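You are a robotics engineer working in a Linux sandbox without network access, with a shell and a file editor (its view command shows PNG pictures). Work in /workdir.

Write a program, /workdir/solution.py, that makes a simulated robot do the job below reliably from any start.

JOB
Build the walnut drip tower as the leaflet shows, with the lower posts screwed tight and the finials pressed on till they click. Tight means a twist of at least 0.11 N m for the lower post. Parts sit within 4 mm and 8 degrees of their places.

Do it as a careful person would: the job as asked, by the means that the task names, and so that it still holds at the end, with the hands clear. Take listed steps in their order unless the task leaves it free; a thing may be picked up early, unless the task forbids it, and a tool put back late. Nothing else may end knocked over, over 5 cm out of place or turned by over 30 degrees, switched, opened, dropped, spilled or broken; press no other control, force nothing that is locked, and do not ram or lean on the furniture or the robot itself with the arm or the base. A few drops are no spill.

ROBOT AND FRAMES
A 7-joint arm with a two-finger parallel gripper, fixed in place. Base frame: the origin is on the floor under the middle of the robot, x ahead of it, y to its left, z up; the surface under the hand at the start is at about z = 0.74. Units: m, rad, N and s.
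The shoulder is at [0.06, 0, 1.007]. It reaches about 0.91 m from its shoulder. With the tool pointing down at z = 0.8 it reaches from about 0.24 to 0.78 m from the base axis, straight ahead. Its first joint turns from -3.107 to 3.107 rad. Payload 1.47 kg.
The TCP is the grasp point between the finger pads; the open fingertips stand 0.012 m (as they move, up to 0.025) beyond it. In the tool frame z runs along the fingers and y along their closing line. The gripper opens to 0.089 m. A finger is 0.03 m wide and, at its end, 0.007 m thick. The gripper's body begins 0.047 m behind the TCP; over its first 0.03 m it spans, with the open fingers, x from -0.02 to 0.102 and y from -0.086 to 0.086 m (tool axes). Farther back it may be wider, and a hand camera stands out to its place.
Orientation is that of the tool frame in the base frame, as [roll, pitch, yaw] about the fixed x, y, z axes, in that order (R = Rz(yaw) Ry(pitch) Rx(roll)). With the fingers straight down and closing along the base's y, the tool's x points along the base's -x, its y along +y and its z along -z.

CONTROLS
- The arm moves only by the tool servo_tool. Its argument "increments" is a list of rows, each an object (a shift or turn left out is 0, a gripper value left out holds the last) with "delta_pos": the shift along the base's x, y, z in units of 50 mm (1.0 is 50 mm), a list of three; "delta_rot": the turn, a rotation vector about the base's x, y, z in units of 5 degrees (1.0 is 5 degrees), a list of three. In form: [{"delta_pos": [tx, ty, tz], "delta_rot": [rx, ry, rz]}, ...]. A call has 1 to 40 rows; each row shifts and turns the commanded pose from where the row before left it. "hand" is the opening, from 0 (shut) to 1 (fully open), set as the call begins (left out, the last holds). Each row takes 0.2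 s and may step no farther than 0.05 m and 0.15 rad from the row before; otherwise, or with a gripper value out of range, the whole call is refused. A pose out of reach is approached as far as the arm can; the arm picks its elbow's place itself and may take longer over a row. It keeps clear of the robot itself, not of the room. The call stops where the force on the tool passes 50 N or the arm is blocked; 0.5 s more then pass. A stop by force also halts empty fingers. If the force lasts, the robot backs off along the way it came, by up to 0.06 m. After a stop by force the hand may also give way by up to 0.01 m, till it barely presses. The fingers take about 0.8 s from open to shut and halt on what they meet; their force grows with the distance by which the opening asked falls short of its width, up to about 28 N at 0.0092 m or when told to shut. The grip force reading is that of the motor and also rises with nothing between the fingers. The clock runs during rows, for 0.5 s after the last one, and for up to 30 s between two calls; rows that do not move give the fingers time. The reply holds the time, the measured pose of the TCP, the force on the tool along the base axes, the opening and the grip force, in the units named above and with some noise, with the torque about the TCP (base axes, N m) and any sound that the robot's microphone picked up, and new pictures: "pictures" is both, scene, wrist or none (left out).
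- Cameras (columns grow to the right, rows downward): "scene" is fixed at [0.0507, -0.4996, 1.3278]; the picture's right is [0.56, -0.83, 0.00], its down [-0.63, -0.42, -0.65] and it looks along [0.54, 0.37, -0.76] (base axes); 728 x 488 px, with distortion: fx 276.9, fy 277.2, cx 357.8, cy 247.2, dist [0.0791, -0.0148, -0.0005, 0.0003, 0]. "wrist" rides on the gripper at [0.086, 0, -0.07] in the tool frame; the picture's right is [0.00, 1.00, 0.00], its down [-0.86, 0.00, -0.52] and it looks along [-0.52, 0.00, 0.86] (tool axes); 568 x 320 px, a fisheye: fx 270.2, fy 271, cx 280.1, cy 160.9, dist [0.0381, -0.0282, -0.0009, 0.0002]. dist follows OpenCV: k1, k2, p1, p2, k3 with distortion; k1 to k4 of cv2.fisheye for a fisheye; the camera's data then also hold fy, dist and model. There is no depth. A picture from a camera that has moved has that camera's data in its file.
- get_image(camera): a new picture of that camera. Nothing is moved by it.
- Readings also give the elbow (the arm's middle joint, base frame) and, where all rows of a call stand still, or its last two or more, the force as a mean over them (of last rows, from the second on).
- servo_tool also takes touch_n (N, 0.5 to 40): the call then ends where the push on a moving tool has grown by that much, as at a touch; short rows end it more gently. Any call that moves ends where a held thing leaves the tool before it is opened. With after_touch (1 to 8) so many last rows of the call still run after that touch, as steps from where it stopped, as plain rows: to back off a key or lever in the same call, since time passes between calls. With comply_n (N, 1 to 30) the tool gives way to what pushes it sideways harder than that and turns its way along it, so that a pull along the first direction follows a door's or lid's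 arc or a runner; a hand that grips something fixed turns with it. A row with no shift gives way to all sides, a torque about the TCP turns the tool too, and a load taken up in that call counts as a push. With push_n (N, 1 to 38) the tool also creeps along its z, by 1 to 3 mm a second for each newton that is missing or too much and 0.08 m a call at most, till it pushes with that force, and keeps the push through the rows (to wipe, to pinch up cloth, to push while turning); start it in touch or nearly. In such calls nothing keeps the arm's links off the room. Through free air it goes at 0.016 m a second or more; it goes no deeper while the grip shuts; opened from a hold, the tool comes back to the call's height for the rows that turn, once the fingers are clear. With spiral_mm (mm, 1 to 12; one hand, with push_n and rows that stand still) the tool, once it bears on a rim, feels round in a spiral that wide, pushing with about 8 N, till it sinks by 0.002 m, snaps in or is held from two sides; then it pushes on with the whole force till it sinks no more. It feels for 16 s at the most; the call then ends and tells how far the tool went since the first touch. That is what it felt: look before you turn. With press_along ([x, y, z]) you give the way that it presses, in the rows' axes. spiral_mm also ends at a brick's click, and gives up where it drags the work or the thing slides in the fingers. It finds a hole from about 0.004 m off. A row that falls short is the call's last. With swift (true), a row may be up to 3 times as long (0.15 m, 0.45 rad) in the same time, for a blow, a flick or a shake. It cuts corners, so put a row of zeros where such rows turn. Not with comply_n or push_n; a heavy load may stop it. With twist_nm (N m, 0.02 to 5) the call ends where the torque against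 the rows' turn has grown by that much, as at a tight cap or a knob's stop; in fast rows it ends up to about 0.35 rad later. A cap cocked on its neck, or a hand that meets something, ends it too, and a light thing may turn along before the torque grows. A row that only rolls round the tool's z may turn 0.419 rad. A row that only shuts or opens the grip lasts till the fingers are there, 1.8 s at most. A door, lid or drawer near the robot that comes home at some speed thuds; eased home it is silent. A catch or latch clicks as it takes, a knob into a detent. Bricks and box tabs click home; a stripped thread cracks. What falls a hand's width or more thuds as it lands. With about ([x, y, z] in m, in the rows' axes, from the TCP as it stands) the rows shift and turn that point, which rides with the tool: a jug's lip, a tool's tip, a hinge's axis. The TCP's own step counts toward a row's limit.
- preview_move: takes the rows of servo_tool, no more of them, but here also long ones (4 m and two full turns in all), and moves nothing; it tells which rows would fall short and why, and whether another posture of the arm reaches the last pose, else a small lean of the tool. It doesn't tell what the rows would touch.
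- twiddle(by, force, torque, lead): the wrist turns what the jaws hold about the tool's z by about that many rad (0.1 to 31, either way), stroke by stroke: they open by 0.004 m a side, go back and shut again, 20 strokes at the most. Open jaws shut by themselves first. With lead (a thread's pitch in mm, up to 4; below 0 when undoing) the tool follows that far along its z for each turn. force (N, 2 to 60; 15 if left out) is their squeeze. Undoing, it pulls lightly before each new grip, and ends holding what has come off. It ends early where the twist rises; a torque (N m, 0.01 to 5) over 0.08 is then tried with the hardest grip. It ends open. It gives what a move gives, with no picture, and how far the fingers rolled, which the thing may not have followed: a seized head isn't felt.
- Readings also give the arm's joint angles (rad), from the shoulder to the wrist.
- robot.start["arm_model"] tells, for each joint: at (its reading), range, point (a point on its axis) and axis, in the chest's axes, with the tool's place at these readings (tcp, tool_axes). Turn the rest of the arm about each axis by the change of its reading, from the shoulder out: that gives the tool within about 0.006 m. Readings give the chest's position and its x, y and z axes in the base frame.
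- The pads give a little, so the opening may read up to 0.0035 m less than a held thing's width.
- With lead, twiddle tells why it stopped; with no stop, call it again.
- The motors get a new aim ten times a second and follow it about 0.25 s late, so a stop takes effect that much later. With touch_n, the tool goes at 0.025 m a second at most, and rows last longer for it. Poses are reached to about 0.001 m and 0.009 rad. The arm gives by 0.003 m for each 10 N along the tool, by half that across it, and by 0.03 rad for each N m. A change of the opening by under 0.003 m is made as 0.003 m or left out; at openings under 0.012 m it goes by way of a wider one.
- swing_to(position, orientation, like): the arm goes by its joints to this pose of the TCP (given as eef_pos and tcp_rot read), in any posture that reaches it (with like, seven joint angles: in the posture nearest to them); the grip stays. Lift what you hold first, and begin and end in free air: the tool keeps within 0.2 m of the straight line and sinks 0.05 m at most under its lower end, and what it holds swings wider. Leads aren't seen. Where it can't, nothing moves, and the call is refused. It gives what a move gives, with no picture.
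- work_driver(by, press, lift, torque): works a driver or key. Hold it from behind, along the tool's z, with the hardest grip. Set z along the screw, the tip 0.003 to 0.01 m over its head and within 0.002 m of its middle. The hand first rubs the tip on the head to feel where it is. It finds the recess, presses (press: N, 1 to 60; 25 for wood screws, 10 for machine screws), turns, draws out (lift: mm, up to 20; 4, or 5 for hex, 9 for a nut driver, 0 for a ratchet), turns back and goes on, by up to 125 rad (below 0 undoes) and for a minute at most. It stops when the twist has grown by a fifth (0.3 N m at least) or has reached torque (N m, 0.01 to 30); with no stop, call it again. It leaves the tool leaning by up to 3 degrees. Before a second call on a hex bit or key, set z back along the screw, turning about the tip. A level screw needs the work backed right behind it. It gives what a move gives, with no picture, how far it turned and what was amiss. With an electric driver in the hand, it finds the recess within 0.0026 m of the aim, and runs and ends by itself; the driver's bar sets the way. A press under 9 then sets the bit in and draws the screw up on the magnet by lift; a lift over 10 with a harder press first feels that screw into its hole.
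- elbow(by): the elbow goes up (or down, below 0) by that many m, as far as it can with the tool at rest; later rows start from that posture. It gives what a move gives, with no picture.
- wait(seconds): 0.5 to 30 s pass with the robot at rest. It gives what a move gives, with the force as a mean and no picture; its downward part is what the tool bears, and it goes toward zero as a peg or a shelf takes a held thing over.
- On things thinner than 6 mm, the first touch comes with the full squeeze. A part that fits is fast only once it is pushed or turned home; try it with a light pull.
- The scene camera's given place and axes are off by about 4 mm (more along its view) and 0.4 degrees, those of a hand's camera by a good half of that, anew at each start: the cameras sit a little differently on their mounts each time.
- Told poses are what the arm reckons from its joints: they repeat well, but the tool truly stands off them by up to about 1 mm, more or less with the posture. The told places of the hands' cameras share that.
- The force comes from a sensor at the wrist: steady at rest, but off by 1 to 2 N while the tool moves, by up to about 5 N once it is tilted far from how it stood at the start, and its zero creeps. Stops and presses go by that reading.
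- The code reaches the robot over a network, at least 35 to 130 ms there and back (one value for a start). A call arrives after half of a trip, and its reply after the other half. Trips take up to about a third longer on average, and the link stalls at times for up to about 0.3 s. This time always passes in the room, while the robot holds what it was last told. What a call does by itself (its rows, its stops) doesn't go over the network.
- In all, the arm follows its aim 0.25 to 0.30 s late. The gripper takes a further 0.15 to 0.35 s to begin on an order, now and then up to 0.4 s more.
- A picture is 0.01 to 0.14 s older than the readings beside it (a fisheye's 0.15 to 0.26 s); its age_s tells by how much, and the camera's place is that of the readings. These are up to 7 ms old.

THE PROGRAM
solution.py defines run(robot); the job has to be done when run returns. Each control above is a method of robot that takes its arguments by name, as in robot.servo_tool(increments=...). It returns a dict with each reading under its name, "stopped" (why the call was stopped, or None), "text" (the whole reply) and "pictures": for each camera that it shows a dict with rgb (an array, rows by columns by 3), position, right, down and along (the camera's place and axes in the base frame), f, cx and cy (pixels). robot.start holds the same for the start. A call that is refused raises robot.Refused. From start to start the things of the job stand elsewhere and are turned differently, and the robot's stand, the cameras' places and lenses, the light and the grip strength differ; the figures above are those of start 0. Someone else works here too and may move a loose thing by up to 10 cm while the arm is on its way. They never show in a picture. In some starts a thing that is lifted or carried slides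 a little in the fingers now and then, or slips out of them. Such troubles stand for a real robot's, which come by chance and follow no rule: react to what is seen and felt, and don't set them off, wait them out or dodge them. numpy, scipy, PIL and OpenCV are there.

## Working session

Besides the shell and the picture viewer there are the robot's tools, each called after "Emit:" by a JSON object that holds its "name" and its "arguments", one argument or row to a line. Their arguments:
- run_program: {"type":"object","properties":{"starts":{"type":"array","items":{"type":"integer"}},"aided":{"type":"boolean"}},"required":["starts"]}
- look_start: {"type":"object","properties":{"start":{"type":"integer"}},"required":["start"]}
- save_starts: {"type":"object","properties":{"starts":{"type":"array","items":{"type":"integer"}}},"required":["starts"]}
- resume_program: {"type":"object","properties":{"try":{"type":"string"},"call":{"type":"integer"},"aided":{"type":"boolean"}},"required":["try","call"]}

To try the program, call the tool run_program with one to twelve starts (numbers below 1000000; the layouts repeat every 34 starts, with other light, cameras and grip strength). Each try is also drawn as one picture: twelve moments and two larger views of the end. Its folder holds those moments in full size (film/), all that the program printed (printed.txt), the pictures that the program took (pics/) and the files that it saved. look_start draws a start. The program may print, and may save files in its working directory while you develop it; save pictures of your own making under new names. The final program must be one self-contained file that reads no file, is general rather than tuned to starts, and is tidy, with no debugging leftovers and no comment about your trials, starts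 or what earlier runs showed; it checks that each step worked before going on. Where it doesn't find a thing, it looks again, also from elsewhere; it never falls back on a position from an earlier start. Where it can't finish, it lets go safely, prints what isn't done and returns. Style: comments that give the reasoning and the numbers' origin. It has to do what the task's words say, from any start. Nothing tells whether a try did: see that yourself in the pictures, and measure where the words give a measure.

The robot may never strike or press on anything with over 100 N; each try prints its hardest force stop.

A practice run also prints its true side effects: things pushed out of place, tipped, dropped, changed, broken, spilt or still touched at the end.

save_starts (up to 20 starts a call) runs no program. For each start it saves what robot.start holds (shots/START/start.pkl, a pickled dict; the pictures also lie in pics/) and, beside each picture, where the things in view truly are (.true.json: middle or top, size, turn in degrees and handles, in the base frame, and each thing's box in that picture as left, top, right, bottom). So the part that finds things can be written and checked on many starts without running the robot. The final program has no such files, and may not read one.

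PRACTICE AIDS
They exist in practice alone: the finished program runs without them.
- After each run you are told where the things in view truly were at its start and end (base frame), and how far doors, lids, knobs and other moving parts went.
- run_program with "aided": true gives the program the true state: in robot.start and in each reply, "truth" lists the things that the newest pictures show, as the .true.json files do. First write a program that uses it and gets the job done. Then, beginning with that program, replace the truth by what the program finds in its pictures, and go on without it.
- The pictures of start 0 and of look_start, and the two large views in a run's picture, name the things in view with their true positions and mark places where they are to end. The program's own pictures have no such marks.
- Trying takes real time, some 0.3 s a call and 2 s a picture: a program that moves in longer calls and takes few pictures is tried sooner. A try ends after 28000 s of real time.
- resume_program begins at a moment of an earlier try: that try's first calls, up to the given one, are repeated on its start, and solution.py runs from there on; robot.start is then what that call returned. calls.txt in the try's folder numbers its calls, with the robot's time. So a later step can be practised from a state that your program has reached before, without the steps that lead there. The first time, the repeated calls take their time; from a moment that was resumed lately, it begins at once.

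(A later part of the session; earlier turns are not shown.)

```bash
cd /workdir && wc -l src/* && cat src/70_job*
```

```text
   93 src/10_geom.py
  205 src/20_shapes.py
  268 src/30_arm.py
  255 src/40_sight.py
  181 src/50_find.py
  111 src/60_plan.py
  686 src/70_job.py
 1799 total


# ------------------------------------------------------------------ the job

# The leaflet's steps, in mm. side: which post the part sits on. seat: the height
# of its foot over the table. entry: how much higher it stands when it rests on
# the rim of its mate. hover: from how much higher it can come in sideways.
# mate: the part that centres it, as an index into the tower (0 is the base).
Step = namedtuple("Step", "shape side seat entry hover mate")
STEPS = [Step(LOWER_POST, -1, 18, 10, 25, 0), Step(LOWER_POST, 1, 18, 10, 25, 0),
         Step(CARAFE, 0, 18, 2.5, 25, 0), Step(COVER, 0, 110, 8, 24, 3),
         Step(SHELF, 0, 140, 35, 48, 0), Step(RING, 0, 142, 8, 26, 5),
         Step(BREW_GLASS, 0, 134, 13, 36, 6), Step(FILTER, 0, 162, 66, 80, 7),
         Step(DISH, 0, 222, 6, 22, 7),
         Step(UPPER_POST, -1, 150, 25, 38, 1), Step(UPPER_POST, 1, 150, 25, 38, 2),
         Step(SHELF, 0, 278, 20, 33, 0),
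         Step(FINIAL, -1, 288, 10, 24, 10), Step(FINIAL, 1, 288, 10, 24, 11),
         Step(RING, 0, 280, 8, 26, 12), Step(VALVE, 0, 256, 14, 52, 15),
         Step(WATER_GLASS, 0, 285, 18, 31, 16), Step(LID, 0, 374, 7, 20, 17)]

# The parts that are easiest to tell come first, and then rule out their places for the others.
LISTING = [[SHELF], [RING], [LID], [COVER], [DISH], [FILTER], [LOWER_POST], [UPPER_POST], [VALVE], [FINIAL],
           [CARAFE, WATER_GLASS, BREW_GLASS]]
HOLDER_OF = dict(zip((BREW_GLASS, VALVE, WATER_GLASS), HOLDERS))
# The tilts, in degrees, at which a part that has fallen over comes to rest.
RESTING_TILTS = {LOWER_POST: (90,), UPPER_POST: (90,), CARAFE: (90, 120, 180), COVER: (15, 180), SHELF: (),
                 RING: (15, 180), BREW_GLASS: (46, 62, 77, 90, 180), FILTER: (108,), DISH: (15, 180),
                 FINIAL: (90, 180), VALVE: (62, 77, 90, 180), WATER_GLASS: (46, 62, 77, 90, 180), LID: (15, 145)}
SMALL_LEANS = np.array([0, 8, -8, 16, -16, 24, -24, 32, 38, 44, 50]) * DEG
ALL_LEANS = np.arange(-160, 161, 10) * DEG
UPRIGHT_POST = Thing(LOWER_POST, next(grasps(LOWER_POST, [0])).hand.inverse())     # as the hand holds it for screwing


def leans_for(thing):
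    return ALL_LEANS[abs(ALL_LEANS) < 1.3] if thing.pose.tilt > 8 * DEG else SMALL_LEANS


def least_rating(shape):
    """Below this a fit is taken for chance; glass shows weakly at best."""
    return 0.15 if shape.colour == "glass" else 0.25


def overlap(a, b):
    """Whether two things would have to pass through each other."""
    return (np.linalg.norm(a.middle - b.middle) < min(a.shape.radius, b.shape.radius, 0.03)
            or min(a.distance(b.pose.apply(b.shape.core)).min(), b.distance(a.pose.apply(a.shape.core)).min()) < -3 * MM)


def camera_pose(eye, yaw, slant=0.0):
    """The hand's pose that has its camera at eye, looking down, or back toward the hand by slant."""
    pose = hand_pose([0, 0, 0], yaw, LENS_TILT - slant)
    return pose.shifted(eye - pose.apply(LENS.p))


class Builder:
    def __init__(self, robot):
        self.robot, self.arm, self.room, self.camera = robot, Arm(robot), Room(), Camera()
        self.held = None            # the part in the hand, with its pose in the tool frame as last seen
        self.grasp = None           # how it was taken, or how it has sat since it last slid
        self.table, self.trays, self.bins, self.holders = None, [], [], []
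        self.random = np.random.default_rng(0)

    # ---- moving and looking

    def balls(self, width=None):
        balls = [padded_balls(w) for w in (self.arm.width, width) if w is not None]
        return np.vstack(balls + ([skin_balls(self.held)] if self.held else []))

    def view(self):
        return View(self.camera, self.arm.reply["pictures"]["wrist"], self.arm.pose, self.arm.width)

    def move(self, poses, **options):
        """Follow poses, watching the part in the hand. True if nothing stopped the arm."""
        through = self.arm.follow(poses, **options)
        if self.held and not through:
            # Fingers that have lost their part need a moment to shut.
            self.arm.read(self.robot.wait(seconds=0.5))
        if self.held and self.arm.width < self.grasp.width - 4 * MM:
            lost, self.held = self.carried(), None
            raise Lost(f"the {lost.shape.name} has slipped out of the fingers", lost)
        return through

    def feel(self, goal, force=5, step=0.003):
        """Go straight and slowly toward a pose, until something is touched. True if nothing was."""
        return self.move(line(self.arm.aim, goal, step), touch_n=force)

    def go(self, goal, width=None):
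        """Go to a pose by a free way, and take a picture there."""
        legs = self.room.route(self.arm.aim, goal, self.balls(width))
        if not legs:
            raise Trouble("there is no free way for the arm")
        poses = [pose for leg in legs for pose in arc(*leg, 0.035 if self.held else 0.045)]
        if not self.move(poses, rest=3, width=width, look=True):
            raise Trouble("the arm was stopped on its way")
        view = self.view()
        self.arm.lift_elbow()
        return view

    def free(self, hand, width=None, gap=0.012):
        return postures([hand]).spare[0] > 0.006 and self.room.gap([hand], self.balls(width)) > gap

    def side_view(self, hand, width=None):
        """A picture from beside a pose of the hand, to go with one from that pose; none if there is no room."""
        options = [backed(hand, back).shifted(hand.R[:, 1] * side) for side in (0.07, -0.07) for back in (0.02, 0.06)]
        options = [pose for pose in options if self.free(pose, width, 0.018)]
        options.sort(key=lambda pose: np.linalg.norm(pose.p - self.arm.pose.p))
        return [self.go(pose, width) for pose in options[:1]]

    def others(self, *things):
        return [thing for thing in self.room.things if thing not in things]

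    def floor(self, spot):
        """The height of the table or the tray at a place."""
        return TABLE + TRAY.FLOOR * any(TRAY.beyond(tray.pose.local(spot)) < 0 for tray in self.trays)

    # ---- taking stock

    def survey(self, offset=0.0):
        """Pictures of the whole table from above, along a zigzag of places round the robot."""
        stations = []
        for k, angle in enumerate((np.arange(-65, 86, 15) + offset) * DEG):
            radius = (0.60, 0.33)[k % 2]
            options = [camera_pose(SHOULDER * [1, 1, 0] + heading(angle) * radius + UP * z, angle)
                       for z in (1.15, 1.22, 1.30)]
            stations += [pose for pose in options if self.free(pose, 0.0, 0.04)][:1]
        if outward(self.arm.pose.p) > 10 * DEG:
            stations.reverse()
        return [self.go(pose, 0.0) for pose in stations]

    def take_stock(self):
        # Until the table has been seen, the hand keeps above the tallest parts, the posts.
        overhead = Thing(Board("scene camera", (120, 120, 200), [], None),
                         Pose(self.robot.start["pictures"]["scene"]["position"]).raised(-0.05))
        self.room.fixtures = [overhead, Thing(Board("unseen", (1600, 2000, 190), [], None), Pose([1.0, 0, TABLE]))]
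        self.arm.shift(UP * max(0.0, 1.10 - self.arm.pose.p[2]), 0.045, width=0.0)
        self.arm.unwind(from_polar([outward(self.arm.pose.p), 0.36, 1.12, 0, 0.2, 0]))
        views = self.survey()
        pixels = np.vstack([view.rgb[view.clear > 0][::20] for view in views])
        green = (pixels[:, 1] > 1.08 * pixels[:, 0]) & (pixels[:, 1] > 1.05 * pixels[:, 2]) & (pixels[:, 1] > 60)
        self.camera.gain = TABLE_GREEN / np.median(pixels[green], 0)
        chart = Chart(views)
        self.table = chart.table_top()
        self.trays = chart.trays(self.table)
        found = self.candidates(BASE, views, chart, [0])
        if not found:
            raise Trouble("the base is nowhere to be seen")
        base = found[0]
        # Behind the table stands a higher bench with the leaflet, so the hand keeps this side of the far edge.
        far = self.table.pose.R[:, 0] * np.sign(self.table.pose.R[:, 0] @ self.table.pose.p)
        bench = Thing(Board("bench", (400, 3000, 650), [], None), self.table.pose.shifted(far * (self.table.shape.half[0] + 0.21)))
        self.bins = chart.clutter(self.table, self.trays + [base])
        self.room.fixtures = [overhead, bench] + self.trays + self.bins
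        self.room.tower = [base]
        self.calibrate(views)
        for tray in self.trays:
            self.refit_tray(tray, views, 0.005, (6, 4, 3, 2, 1.5))
        for shapes in LISTING:
            self.list_parts(shapes, views, chart)
        if any(self.missing(step.shape) for step in STEPS):
            # A part that isn't on the chart could be knocked over, so it is looked for before anything else is done.
            views = self.survey(offset=7)
            chart = Chart(views)
            for shapes in LISTING:
                self.list_parts(shapes, views, chart)
        for shape in HOLDERS:
            self.holders += self.candidates(shape, views, chart, [0], 0.35)[:1]
        rests = {LOWER_POST: COLLAR, UPPER_POST: COLLAR, SHELF: RIBS}
        self.room.fixtures += self.holders + [
            Thing(rests[thing.shape], Pose([*thing.middle[:2], self.floor(thing.middle)], turn(UP * thing.pose.yaw)))
            for thing in self.room.loose if thing.shape in rests]

    def refit_tray(self, tray, views, spread, reaches):
        tray.pose = fit([tray], views, [spread, spread, 0, 0, 0, 4 * spread], self.others(tray), reaches)[0][0].pose

    def calibrate(self, views):
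        """Find how the camera sits on its mount, from pictures of the base all round."""
        base = self.room.tower[0]
        views = best_views(views, base.middle, 4)
        for yaw, z in ((-2.0, 1.0), (-1.4, 0.935), (0.2, 0.935), (2.0, 0.935)):
            hand = hand_pose([*base.pose.p[:2], z], outward(base.pose.p) + yaw)
            views += [self.go(pose, 0.0) for pose in [hand] if self.free(pose)]
        base = Thing(BASE, Pose([*base.pose.p[:2], TABLE], turn(UP * base.pose.yaw)))
        self.room.tower, _ = fit([base], views, [0.005, 0.005, 0.0003, 0, 0, 0.05], mount=[0.003] * 3 + [0.005] * 3,
                                 reaches=(8, 6, 4, 3, 2, 1.5, 1.2, 1.2))

    def candidates(self, shape, views, chart, tilts, least=None, near=None):
        """Things of a shape that the pictures show and that are not known yet, the surest first."""
        def possible(thing):
            return (self.table.distance(thing.middle) < -5 * MM and not any(overlap(thing, old) for old in known)
                    and not any(box.distance(thing.middle * [1, 1, 0] + UP * (TABLE + 0.05)) < -0.03 for box in self.bins))

        known = self.room.loose + self.room.tower
        # The shelves lie 7 mm above their tray, and a part that was dropped may lie on the base or a shelf.
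        spots = [np.r_[spot[:2], self.floor(spot) + 0.005 * (shape is SHELF)] for spot in chart.spots(shape.colour, self.table)]
        spots += [board.pose.apply([x, y, board.shape.height]) for board in self.room.tower if not board.shape.round
                  for x in TILE * np.arange(-1.5, 2) for y in (-TILE, 0, TILE) if abs(y) < board.shape.half[1]]
        spots = [spot for spot in spots if near is None or np.linalg.norm((spot - near)[:2]) < 0.15]
        found = []
        for thing in search(shape, views, spots, tilts, known + self.trays, possible, 24 if tilts[0] else 10):
            if thing.rating > (least or least_rating(shape)) and not any(overlap(thing, old) for old in found):
                found.append(thing)
        return found

    def missing(self, shape):
        return sum(step.shape is shape for step in STEPS) - sum(thing.shape is shape for thing in self.room.things)

    def list_parts(self, shapes, views, chart, near=None):
        """Add the parts of some shapes that are still unaccounted for: standing, or failing that tipped over."""
        for doubtful in (False, True):
            found = []
            for shape in shapes:
                if self.missing(shape) > 0:
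                    # Parts mostly stand, so such a fit counts for more; a first round takes only those that are sure.
                    least = least_rating(shape) * (1 if doubtful else 1.4)
                    found += [(thing.rating * 1.25, thing) for thing in self.candidates(shape, views, chart, [0], least, near)]
                    if doubtful and RESTING_TILTS[shape]:
                        tilts = np.array(RESTING_TILTS[shape]) * DEG
                        found += [(thing.rating, thing) for thing in self.candidates(shape, views, chart, tilts, least, near)]
            for _, thing in sorted(found, key=lambda pair: -pair[0]):
                if self.missing(thing.shape) > 0 and not any(overlap(thing, old) for old in self.room.loose):
                    self.room.loose.append(thing)

    def look_round(self, point):
        """Pictures of a place from above it, to the left, nearer the robot and to the right."""
        views, toward = [], outward(point)
        for side in (-1.9, np.pi, 1.9):
            options = [camera_pose(point * [1, 1, 0] + heading(toward + side) * 0.09 + UP * z, toward, slant)
                       for z in (1.04, 1.12, 1.2, 1.28, 1.36) for slant in (0, -0.3) if z > point[2] + 0.15]
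            views += [self.go(pose, 0.0) for pose in [pose for pose in options if self.free(pose, 0.0, 0.03)][:1]]
        return views

    def hunt(self, shape, near):
        """Look for a part that isn't where it was: in its seat, round that place, and then all over the table."""
        views, step = self.look_round(near), self.step
        if views and step.shape is shape:
            seated = self.remeasure(Thing(shape, self.seat(step)), views)
            if seated and seated.rating > 1.4 * least_rating(shape):
                self.room.loose.append(seated)
        if views:
            self.list_parts([shape], views, Chart(views), near)
        if self.missing(shape) > 0:
            views = self.survey(offset=self.random.uniform(0, 15))
            self.list_parts([shape], views, Chart(views))

    # ---- taking a part

    def remeasure(self, thing, views):
        """A known thing as new pictures show it, or None if it is no longer there."""
        others = self.others(thing)
        near = OFFSETS[np.linalg.norm(OFFSETS, axis=1) < 0.007] / 2
        guess = Thing(thing.shape, thing.pose.shifted(near[match(thing, views, near).argmax()]))
        lean = 0.02 if np.sin(thing.pose.tilt) < 0.1 else 0.1
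        (guess,), _ = fit([guess], views, [0.003, 0.003, 0.002, lean, lean, lean], others, (6, 4))
        guess = settle(guess, views, others, 0.002, lean)
        return guess if guess.rating > least_rating(thing.shape) else None

    def grounded(self, thing, views):
        """A thing that stands on the table or a tray is known better by that than by the pictures."""
< truncated lines 268-396 >
...maximum(0.06 - rims, 0) + 0.02 * (spots[:, 2] > TABLE)
                 - 0.2 * abs(np.linalg.norm((spots - SHOULDER)[:, :2], axis=1) - 0.5))
        chosen = []
        for spot in spots[np.argsort(-merit)]:
            if len(chosen) < 3 and all(np.linalg.norm(spot - old) > 0.08 for old in chosen):
                chosen.append(spot)
        return chosen

    def rests(self, shape, ignore=None):
        """Sets of poses in which a part may be left on a free spot: standing if it can stand, else lying."""
        spots = self.free_spots(ignore)
        for tilt in np.array({VALVE: (61, 80, 95, 105), BREW_GLASS: (90,)}.get(shape, (0, 90))) * DEG:
            yaws = np.arange(0, 6.2, 30 * DEG) if tilt or not shape.round else [0]
            yield [pose for spot in spots for yaw in yaws for pose in spins(shape, resting(shape, tilt, yaw, spot).pose)]

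    def set_down(self, places):
        """Leave the held part at one of some free places, and see how it has settled."""
        shape = self.held.shape
        place, _ = self.carry(places, 0.025, self.grasp)
        self.feel(self.arm.aim.raised(-0.035), 4)
        self.let_go()
        self.room.loose.append(Thing(shape, place))
        if place.tilt > 8 * DEG:
            self.rise(0.04)
            raise Lost(f"the {shape.name} was laid down to be taken anew", self.room.loose.pop())

    def put_aside(self, thing):
        """Move a part to a free spot, if it can be reached."""
        for places in self.rests(thing.shape, thing):
            plan = plan_move(self.room, thing, self.lift_for(thing), places, 0.025, ALL_LEANS)
            if plan:
                self.take(plan)
                self.set_down(places)
                return True
        return False

    def nudge(self, thing):
        """With the shut fingertips, push a part that is hemmed in 3 cm toward open room, if that can be done."""
        def room_after(shift):
            return self.clearance(skin + shift, thing)[1].min()

        skin, balls = thing.pose.apply(thing.shape.skin), padded_balls(0)
        ways = [way for way in map(heading, np.arange(0, 6.2, 15 * DEG))
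                if min(room_after(way * 0.01), room_after(way * 0.02)) > room_after(0) - MM < room_after(way * 0.03) - 5 * MM]
        # A little chance in the choice keeps a push that has failed from being tried over and over.
        ways.sort(key=lambda way: self.random.uniform(0, 0.008) - room_after(way * 0.03))
        heights = [height for height in (0.003, 0.013) if self.floor(thing.middle) + height + 4 * MM < skin[:, 2].max()]
        for way, aside, height, lean, spin in product(ways, (0, 0.008, -0.008, 0.016, -0.016), heights,
                                                      (0, 0.25, 0.5), (90, -90, 0, 180)):
            tip = np.r_[thing.middle[:2], self.floor(thing.middle) + height + 0.015 * np.sin(lean)] + cross(way, UP) * aside
            hand = backed(hand_pose(tip, bearing(way) + spin * DEG, lean), tip_depth(0))
            while (thing.distance(hand.apply(balls[:, :3])) - balls[:, 3]).min() < 2 * MM:
                hand = hand.shifted(-way * 2 * MM)
            end = hand.shifted(way * 0.032)
            if (self.room.gap(line(hand.raised(0.06), hand, 0.004), balls) > MM
                    and self.room.gap(line(hand, end, 0.004) + line(end, end.raised(0.06), 0.01), balls, [thing]) > MM):
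                self.go(hand.raised(0.06), 0.0)
                if self.feel(hand):
                    self.feel(end)
                self.rise(0.06)
                return

    def put_in_holder(self, thing):
        """Stand a glass or the valve in its holder, if that can be done with one grasp."""
        shape = thing.shape
        holder = next((holder for holder in self.holders if holder.shape is HOLDER_OF.get(shape)), None)
        if not holder:
            return False
        holder = Thing(holder.shape, Pose([*holder.middle[:2], self.floor(holder.middle)]))
        places, hover = spins(shape, holder.pose), holder.shape.height + 0.014
        plan = plan_move(self.room, thing, self.lift_for(thing), places, hover, ALL_LEANS)
        if not plan:
            return False

        def locate(view):
            return fit([holder], [view], [0.002, 0.002, 0, 0, 0, 0], [self.carried()], (6, 4, 3, 2))[0][0].pose

        self.take(plan)
        self.set_in(locate, 0.013, 0.005, 5, hover, self.carry(places, hover, plan.grasp)[1])
        self.room.loose.append(self.carried())
        self.let_go()
        return True

    def free_hand(self):
        """Get rid of the held part without harm: on a free spot, or at worst gently right where the hand is."""
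        shape = self.held.shape
        for places in self.rests(shape):
            if self.held and best_hold(self.room, places, self.grasp, 0.025, []):
                self.set_down(places)
        if self.held:
            self.feel(self.arm.aim.raised(TABLE - self.arm.aim.p[2]), 4, 0.005)
            left = self.carried()
            self.let_go()
            raise Lost(f"the {shape.name} was left where it was", left)

    # ---- building

    @property
    def step(self):
        return STEPS[len(self.room.tower) - 1]

    def seat(self, step):
        """Where a step's part belongs, going by how its mate really stands."""
        base, mate = self.room.tower[0], self.room.tower[step.mate]
        pose = base.pose @ Pose([step.side * POST_X, 0, step.seat * MM])
        if step.mate:
            pose.p[:2] = mate.pose.apply(UP * mate.shape.height)[:2]
        elif step.shape is SHELF:
            left, right = [t.pose.apply(UP * t.shape.height) for t in self.room.tower
                           if t.shape in (LOWER_POST, UPPER_POST)][-2:]
            pose = Pose([*(left + right)[:2] / 2, pose.p[2]], turn(UP * bearing(right - left)))
        return pose

    def refit_tower(self, views):
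        """Bring the tower in line with pictures. Near parts count most, as they show largest."""
        others = self.room.loose + ([self.carried()] if self.held else [])
        solid = [thing for thing in self.room.tower if thing.shape.colour != "glass"]
        moved, support = fit(solid, views, [0.002, 0.002, 0, 0, 0, 0.02], others, (6, 4, 3, 2, 1.5))
        motion = moved[0].pose @ solid[0].pose.inverse()
        self.room.tower = [Thing(thing.shape, motion @ thing.pose) for thing in self.room.tower]
        return support

    def screw_down(self):
        """Turn a lower post until its twist rises to 0.15 N m, a third more than is asked."""
        post = self.carried()
        if self.held.pose.tilt < np.pi - 2 * DEG or np.linalg.norm(self.held.middle - UPRIGHT_POST.middle) > 4 * MM:
            # The wrist turns about the tool's axis, so a leaning or slipped hold has to be changed first.
            self.let_go()
            self.room.loose.append(post)
            plan = plan_move(self.room, post, 0.01, spins(LOWER_POST, post.pose), 0.01, [0])
            if not plan:
                raise Trouble("the lower post is out of reach for the upright hand")
            self.grip(plan)
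        for _ in range(4):
            self.arm.read(self.robot.twiddle(by=30, force=20, torque=0.15, lead=1.0))
            if "torque asked" in self.arm.reply["text"]:
                return
        self.room.loose.append(post)
        self.let_go()
        raise Trouble("the lower post doesn't tighten")

    def press_home(self, finial):
        """Press a finial on with the shut fingertips, as the pads would slide on it. True if it has clicked."""
        for lean in SMALL_LEANS:
            press = hand_pose(UP * FINIAL.height, 0, lean)
            press = Grasp(backed(press, tip_depth(0)), 0, 0, 0.02, padded_balls(0), 0)
            best = best_hold(self.room, spins(FINIAL, finial.pose), press, 0.02, [finial])
            if best:
                break
        else:
            raise Trouble("the finial is out of reach for pressing")
        over = best[1].raised(0.02) @ press.hand
        self.go(over, 0.0)
        # A push fit takes 35 N at most, and the arm gives by 3 mm for each 10 N.
        for force in (25, 38, 40):
            if "snap" not in self.arm.heard:
                self.feel(over.raised(-0.035), force, 0.002)
                self.arm.straight(over, 0.01)
        return "snap" in self.arm.heard

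    def inspect(self, step, views):
        """See that the part just set stands in its place, and add it to the tower."""
        def in_place(thing):
            return thing and np.linalg.norm(thing.middle - expected.middle) < 3 * MM and thing.pose.tilt < 5 * DEG

        shape, known = step.shape, list(self.room.loose)
        self.room.tower.append(Thing(shape, self.seat(step)))
        try:
            views += self.side_view(self.arm.pose)
            self.refit_tower(views)
            if not in_place(self.remeasure(expected := self.room.tower[-1], views)):
                views = self.look_round(expected.middle) or views
        finally:
            expected = self.room.tower.pop()
        seen = self.remeasure(expected, views)
        if seen and not in_place(seen):
            self.room.loose.append(seen)
            raise Trouble(f"the {shape.name} sits askew")
        if not seen:
            # It was felt to go in, so it counts as in place unless it turns up elsewhere.
            self.hunt(shape, expected.middle)
            if any(thing not in known and not overlap(thing, expected) for thing in self.room.loose):
                raise Trouble(f"the {shape.name} has fallen off")
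            self.room.loose = known
        # The seat leaves the part a millimetre of play, and the carafe's ring a little more.
        play = (2 if shape is CARAFE else 0.7) * MM
        placed, _ = fit([expected], views, [play, play, 0.0003, 0.008, 0.008, 0.01], self.others(), (5, 4, 3, 2, 1.5))
        self.room.tower += placed

    def in_turn(self):
        """The loose parts in the order of their use: of two alike, one on the base or else the farther goes first."""
        return sorted(self.room.loose, key=lambda thing: -np.linalg.norm((thing.middle - SHOULDER)[:2]) - self.over_base(thing))

    def mount(self, step):
        """Fetch a step's part and set it in its place, or at least bring it where that can be done."""
        def locate(view):
            self.refit_tower([view])
            return self.seat(step)

        shape, hover = step.shape, step.hover * MM
        parts = [thing for thing in self.in_turn() if thing.shape is shape]
        if not parts:
            raise Lost(f"no {shape.name} is to be seen", Thing(shape, self.seat(step)))
        places = spins(shape, self.seat(step))
        for thing in parts[:1] if self.over_base(parts[0]) else parts:
            if thing.pose.tilt > 8 * DEG and self.put_in_holder(thing):
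                return
            plan = plan_move(self.room, thing, self.lift_for(thing), places, hover, leans_for(thing))
            if plan:
                break
        else:
            if any(self.put_aside(thing) for thing in parts):
                return
            self.nudge(parts[0])
            self.room.loose.remove(parts[0])
            raise Lost(f"the {shape.name} can't be grasped where it is", parts[0])
        self.take(plan)
        self.arm.heard = ""
        # A lower post or a finial stands 3 mm high until it is screwed or pressed home.
        slack, push = (6.5, 8) if shape in (LOWER_POST, FINIAL) else (np.clip(0.6 * step.entry, 3, 5), 5)
        self.set_in(locate, step.entry * MM, slack * MM, push, hover, self.carry(places, hover, plan.grasp)[1])
        if shape is LOWER_POST:
            self.screw_down()
        placed = self.carried()
        view = self.let_go()
        if shape is FINIAL:
            self.room.loose.append(placed)
            clicked = self.press_home(placed)
            self.room.loose.remove(placed)
            if not clicked:
                raise Lost("the finial doesn't click", placed)
            view = self.rise(0.01)
        self.inspect(step, [view])

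    def shut_in(self):
        """The parts from which the tower will keep the arm by the time they are needed."""
        parts, base, later = self.in_turn(), self.room.tower[0], Room()
        later.fixtures, later.tower = self.room.fixtures, list(self.room.tower)
        for step in STEPS[len(self.room.tower) - 1:]:
            for thing in [thing for thing in parts if thing.shape is step.shape][:1]:
                parts.remove(thing)
                if step is not self.step and not any(
                        best_hold(later, spins(thing.shape, thing.pose), grasp, self.lift_for(thing), [])
                        for grasp in grasps(thing.shape, leans_for(thing))):
                    yield thing
            later.tower.append(Thing(step.shape, base.pose @ Pose([step.side * POST_X, 0, step.seat * MM])))

    def clear_way(self):
        """Move one part that lies on the base or would get shut in, if there is one. True if one was moved."""
        on_base = [thing for thing in self.room.loose if thing.shape is not self.step.shape and self.over_base(thing)]
        return any(self.put_in_holder(thing) or self.put_aside(thing) for thing in on_base + list(self.shut_in()))

    def build(self):
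        self.take_stock()
        setbacks, lost = 0, None
        while len(self.room.tower) <= len(STEPS):
            done = len(self.room.tower)
            try:
                if self.held:
                    self.free_hand()
                elif lost:
                    thing, lost = lost, None
                    self.hunt(thing.shape, thing.middle)
                elif not self.clear_way():
                    self.mount(self.step)
            except Trouble as trouble:
                print(f"Step {done}: {trouble}.")
                lost = getattr(trouble, "thing", lost)
            setbacks = 0 if len(self.room.tower) > done else setbacks + 1
            if setbacks > 20:
                raise Trouble(f"the {self.step.shape.name} could not be set in place")

    def withdraw(self):
        """Leave the hand empty, high up and near the robot."""
        if self.held:
            with suppress(Trouble):
                self.free_hand()
        for radius, height in product((0.3, 0.45), (1.25, 1.32)):
            with suppress(Trouble):
                self.go(from_polar([outward(self.arm.pose.p), radius, height, 0, 0, 0]))
                return


class Lost(Trouble):
    """A part is not where it was thought to be."""

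    def __init__(self, message, thing):
        super().__init__(message)
        self.thing = thing


def run(robot):
    builder = Builder(robot)
    try:
        builder.build()
    except (Trouble, robot.Refused) as trouble:
        left = STEPS[max(len(builder.room.tower) - 1, 0):]
        print(f"Giving up: {trouble}. Not in place:", ", ".join(step.shape.name for step in left))
    with suppress(robot.Refused):
        builder.withdraw()
```

```bash
cd /workdir && cat src/60_plan*
```

```text
# --------------------------------------------------------- choosing a grasp

# Where a part is pinched, in mm: the width there, the height of that place, and
# how far the fingertips may reach past it (the deepest hold first).
# The rubber ring would squash across, so it is taken by its wall, off its axis:
# the edges of the 30 mm finger inside meet the bore 11 mm from the middle.
Band = namedtuple("Band", "width height depths asides off", defaults=[(0, 5, -5, 9, -9), 0])
BANDS = {LOWER_POST: [Band(20, 120, (20, 14))], UPPER_POST: [Band(20, 126, (20, 14))],
         CARAFE: [Band(49.5, 97, (16, 11))], COVER: [Band(54, 14, (10, 6))],
         SHELF: [Band(58, 8, (10, 6))], RING: [Band(15.7, 14, (4, 3), (0,), 19.1)],
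         BREW_GLASS: [Band(56, 86, (16, 10))], FILTER: [Band(12, 56, (10, 7))],
         DISH: [Band(59, 15, (11, 7))],
         FINIAL: [Band(21, 11, (9, 6)), Band(21, 14, (6, 4, 2.5), (0, 6, -6, 9, -9, -11, -13))],
         VALVE: [Band(48, 46, (9, 4)), Band(35, 33, (5, 3))],
         WATER_GLASS: [Band(59, 88, (16, 10))], LID: [Band(18, 26, (11, 7))]}

# hand: the hand's pose in the part's frame. back: how far it draws back to be clear of the part.
Grasp = namedtuple("Grasp", "hand width opening back balls cost")
Plan = namedtuple("Plan", "thing grasp pick cost")


def padded_balls(width):
    """The hand with a margin of 4 mm on all but the fingers, whose place is known best."""
    balls = hand_balls(width)
    balls[balls[:, 3] > 0.01, 3] += 4 * MM
    return balls


def grasps(shape, leans):
    """The ways to hold a part, the best first: upright, deep, and in the middle of the pads."""
    options = []
    for order, band in enumerate(BANDS[shape]):
        width = band.width * MM
        for lean, depth, aside, play, along in product(leans, band.depths, band.asides, (12, 6),
                                                       (0,) if shape.round else (0, -30)):
            # Off the middle of the pads, the fingers keep away from a wall, or their lower corner from the floor.
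            pinch = np.array([aside * MM, 0, tip_depth(width) - depth * MM])
            hand = hand_pose([along * MM, band.off * MM, band.height * MM], 0, lean)
            hand = hand.shifted(-hand.R @ pinch)
            cost = (abs(lean) / (25 * DEG) + 0.3 * band.depths.index(depth) + abs(aside / 12) ** 2 + 0.3 * (play < 12)
                    + order + abs(along) / 60)
            options.append((cost, hand, width, width + play * MM))
    for cost, hand, width, opening in sorted(options, key=lambda option: option[0]):
        balls = hand_balls(width + 2 * MM)
        if (shape.distance(hand.apply(balls[:, :3])) - balls[:, 3]).min() > 0:
            back = tip_depth(opening) - hand.local(shape.skin)[:, 2].min() + 0.018
            yield Grasp(hand, width, opening, back, np.vstack([padded_balls(width), padded_balls(opening)]), cost)


def spins(shape, pose):
    """The poses that are one and the same for this part, and in which the fingers close about on the level."""
    if not shape.round:
        return [pose, pose @ Pose([0, 0, 0], turn(UP * np.pi))]
    if np.sin(pose.tilt) < 0.15:
        return [pose @ Pose([0, 0, 0], turn(UP * yaw)) for yaw in np.arange(0, 6.2, 7.5 * DEG)]
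    R = turn(UP * bearing(pose.axis)) @ turn([0, pose.tilt, 0])
    return [Pose(pose.p, R @ turn(UP * (side + roll) * DEG)) for side in (0, 180) for roll in (0, -22, 22)]


def best_hold(room, poses, grasp, lift, ignore):
    """Of a part's poses, the one that suits the hand best, as (cost, pose); None if none does."""
    hands = [pose @ grasp.hand for pose in poses]
    arm = postures(hands)
    costs = (0.12 * abs(arm.angles[:, 6]) + 0.1 * abs(arm.angles[:, 4]) + np.maximum(0, 1 - arm.spare / 0.02)
             + [4 * abs(hand.R[2, 1]) for hand in hands])
    usable = [k for k in np.argsort(costs) if arm.spare[k] > 0.003 and hands[k].axis[2] < 0.05]
    if not usable:
        return None
    best = None
    for k in np.array(usable)[room.gaps([hands[k] for k in usable], grasp.balls, ignore) > 0.8 * MM]:
        if best and costs[k] >= best[0]:
            break
        # A little higher the floor no longer counts, and what is left is the room at the sides.
        ways = [hands[k].raised(h) for h in np.linspace(0.008, lift, int(lift / 0.012) + 2)]
        ways += [backed(hands[k], d) for d in np.linspace(0.012, grasp.back, int(grasp.back / 0.012) + 1)]
        gap = room.gap(ways, grasp.balls, ignore)
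        cost = costs[k] + 2 * max(0, 1 - gap / (8 * MM))
        if gap > 0.8 * MM and (not best or cost < best[0]):
            best = cost, poses[k]
    return best


def skin_balls(thing):
    skin = thing.pose.apply(thing.shape.skin)
    return np.c_[skin, np.zeros(len(skin))]


def plan_move(room, thing, lift, places, hover, leans):
    """One grasp that serves both for taking a thing and for setting it in one of the places; or None."""
    best, dead_ends = Plan(None, None, None, np.inf), 0
    for grasp in grasps(thing.shape, leans):
        if grasp.cost + 0.3 >= best.cost or dead_ends > 5:
            break
        pick = best_hold(room, spins(thing.shape, thing.pose), grasp, lift, [thing])
        place = pick and best_hold(room, places, grasp, hover, [thing])
        if place and grasp.cost + pick[0] + place[0] < best.cost:
            laden = np.vstack([padded_balls(grasp.width), skin_balls(Thing(thing.shape, grasp.hand.inverse()))])
            if room.route(pick[1].raised(lift) @ grasp.hand, place[1].raised(hover) @ grasp.hand, laden, [thing]):
                best = Plan(thing, grasp, pick[1], grasp.cost + pick[0] + place[0])
            else:
                dead_ends += 1
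    return best if best.thing else None


def respun(shape, pose, like):
    """The same pose of a part, spun about its axis to be as near as possible to another."""
    if shape.round:
        return Pose(pose.p, turn(cross(like.axis, pose.axis) / np.sinc(angle_between(like.axis, pose.axis) / np.pi)) @ like.R)
    return max(spins(shape, pose), key=lambda spun: spun.R[:, 0] @ like.R[:, 0])
```

```bash
cd /workdir && sed -n 266,398p src/70_job.py
```

```text
        skin = self.room.tower[0].pose.local(thing.pose.apply(thing.shape.skin))
        return (abs(skin[:, :2]) < BASE.half[:2]).all(1).any()

    def lift_for(self, thing):
        """How far a thing has to rise to be clear of its holder or seat, and of low neighbours."""
        hovers = [step.hover * MM for step in STEPS if step.shape is thing.shape and self.over_base(thing)]
        return max(hovers + [0.055 if thing.shape is VALVE else 0.035])

    def grip(self, plan):
        """Look at a loose thing from close by, and close the fingers on it."""
        thing, grasp, shape = plan.thing, plan.grasp, plan.thing.shape
        approach = backed(plan.pick @ grasp.hand, grasp.back)
        views = self.side_view(approach, grasp.opening) + [self.go(approach, grasp.opening)]
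        seen = self.remeasure(thing, views)
        self.room.loose.remove(thing)
        if not seen or not self.remeasure(seen, views[-1:]):
            raise Lost(f"the {shape.name} isn't where it was", thing)
        seen = self.grounded(seen, views)
        for tray in self.trays:
            if abs(TRAY.beyond(tray.pose.local(seen.middle))) < shape.radius + 0.025:
                self.refit_tray(tray, views, 0.001, (3, 2, 1.5))
        hand = respun(shape, seen.pose, plan.pick) @ grasp.hand
        if self.room.gap([hand], grasp.balls) < -0.5 * MM:
            self.room.loose.append(seen)
            raise Trouble(f"the {shape.name} needs another grasp")
        self.arm.straight(backed(hand, grasp.back - 0.005), rest=1)
        if self.feel(backed(hand, 0.006), 6, 0.005):
            self.feel(hand, 6)
        if np.linalg.norm(self.arm.pose.p - hand.p) < 3 * MM:
            self.arm.grip(0.0)
        self.grasp = grasp
        if abs(self.arm.width - grasp.width) > 3 * MM:
            self.let_go()
            raise Lost(f"the fingers have missed the {shape.name}", seen)
        # The pads centre and straighten the part along their closing line.
        self.held = Thing(shape, grasp.hand.inverse().shifted((hand.p - self.arm.pose.p) @ hand.R * [1, 0, 1]))
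        self.grasp = grasp._replace(hand=self.held.pose.inverse())

    def take(self, plan):
        self.grip(plan)
        self.check_hold(self.rise(self.lift_for(plan.thing)))

    def rise(self, height):
        """Go straight up, and take a picture there."""
        if not self.move(line(self.arm.aim, self.arm.aim.raised(height), 0.012), rest=3, look=True):
            raise Trouble("the arm was stopped as it rose")
        return self.view()

    def carried(self):
        return Thing(self.held.shape, self.arm.pose @ self.held.pose)

    def check_hold(self, view):
        """Measure how the part sits in the fingers. True if it has slid."""
        pose, slid, self.support = measure_hold(view, Thing(self.held.shape, self.grasp.hand.inverse()))
        self.held = Thing(self.held.shape, pose)
        if slid:
            self.grasp = self.grasp._replace(hand=pose.inverse())
        return slid

    def let_go(self):
        """Open the fingers and draw the hand back, with a picture from there."""
        self.held = None
        self.arm.grip(self.grasp.opening)
        self.arm.straight(backed(self.arm.aim, self.grasp.back), 0.015, rest=3, look=True)
        return self.view()

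    # ---- setting a part down

    def carry(self, places, hover, grasp):
        """Carry the held part to just over the place that suits the hand best; returns the picture from there."""
        for _ in range(3):
            best = best_hold(self.room, places, self.grasp, hover, []) or best_hold(self.room, places, grasp, hover, [])
            if not best:
                break
            view = self.go(best[1].raised(hover) @ self.held.pose.inverse())
            # After a small slide, lining up will do.
            self.check_hold(view)
            if angle_between(self.carried().pose.axis, best[1].axis) < 4 * DEG:
                return best[1], view
        raise Trouble(f"the {self.held.shape.name} sits too askew in the fingers")

    def insert(self, seat, entry, slack, push, tries):
        """Lower the held part onto its seat; where it lands on the rim, try again a little to each side.

        It is seated once it stands less than slack too high. Returns whether it is.
        """
        over = respun(self.held.shape, seat, self.carried().pose).raised(entry + 2.5 * MM) @ self.held.pose.inverse()
        # The readings of these short steps steady the aim.
        if not all(self.feel(over.raised(height), step=0.005) for height in (0.006, 0.004, 0.002, 0)):
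            return False
        around = [heading(a + r) * r * MM for r in (0.9, 1.8, 2.7) for a in np.arange(0, 6.2, 1.05 / r ** 0.5)]
        for aside in around[:tries]:
            self.feel(self.arm.aim.raised(-entry - 4.5 * MM), push)
            if self.carried().pose.p[2] < seat.p[2] + slack:
                return True
            self.move(line(self.arm.aim, self.arm.aim.raised(max(over.p[2] - self.arm.aim.p[2], 0)), 0.004), rest=1)
            if not self.feel(over.shifted(aside)):
                break
        return False

    def set_in(self, locate, entry, slack, push, hover, view):
        """Insert the held part where locate finds its seat in a picture; if it won't go, look again and try longer."""
        for tries in (1, 7, 24):
            seat = locate(view)
            if self.insert(seat, entry, slack, push, tries):
                return
            view = self.rise(max(seat.p[2] + hover - self.carried().pose.p[2], 0.012))
            self.check_hold(view)
        raise Trouble(f"the {self.held.shape.name} doesn't go into its place")

    def clearance(self, spots, ignore):
        """How far spots are from the nearest thing, and from the nearest thing or rim of a tray."""
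        low = spots * [1, 1, 0] + UP * (TABLE + 0.015)
        room = np.min([other.distance(low) for other in self.others(ignore, *self.trays)], 0)
        return room, np.min([abs(TRAY.beyond(tray.pose.local(low))) for tray in self.trays] + [room], 0)

    def free_spots(self, ignore=None):
        """A few places well within reach that have the most room round them; a tray's rim stops what rolls."""
        grid = product(*(np.arange(0.06 - half, half - 0.06, 0.015) for half in self.table.shape.half[:2]), [0])
        spots = np.array([[*point[:2], self.floor(point)] for point in self.table.pose.apply(list(grid))])
        room, rims = self.clearance(spots, ignore)
        merit = (np.minimum(room, 0.1) - 2 * np.maximum(0.06 - rims, 0) + 0.02 * (spots[:, 2] > TABLE)
                 - 0.2 * abs(np.linalg.norm((spots - SHOULDER)[:, :2], axis=1) - 0.5))
        chosen = []
        for spot in spots[np.argsort(-merit)]:
            if len(chosen) < 3 and all(np.linalg.norm(spot - old) > 0.08 for old in chosen):
                chosen.append(spot)
        return chosen

    def rests(self, shape, ignore=None):
        """Sets of poses in which a part may be left on a free spot: standing if it can stand, else lying."""
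        spots = self.free_spots(ignore)
        for tilt in np.array({VALVE: (61, 80, 95, 105), BREW_GLASS: (90,)}.get(shape, (0, 90))) * DEG:
```

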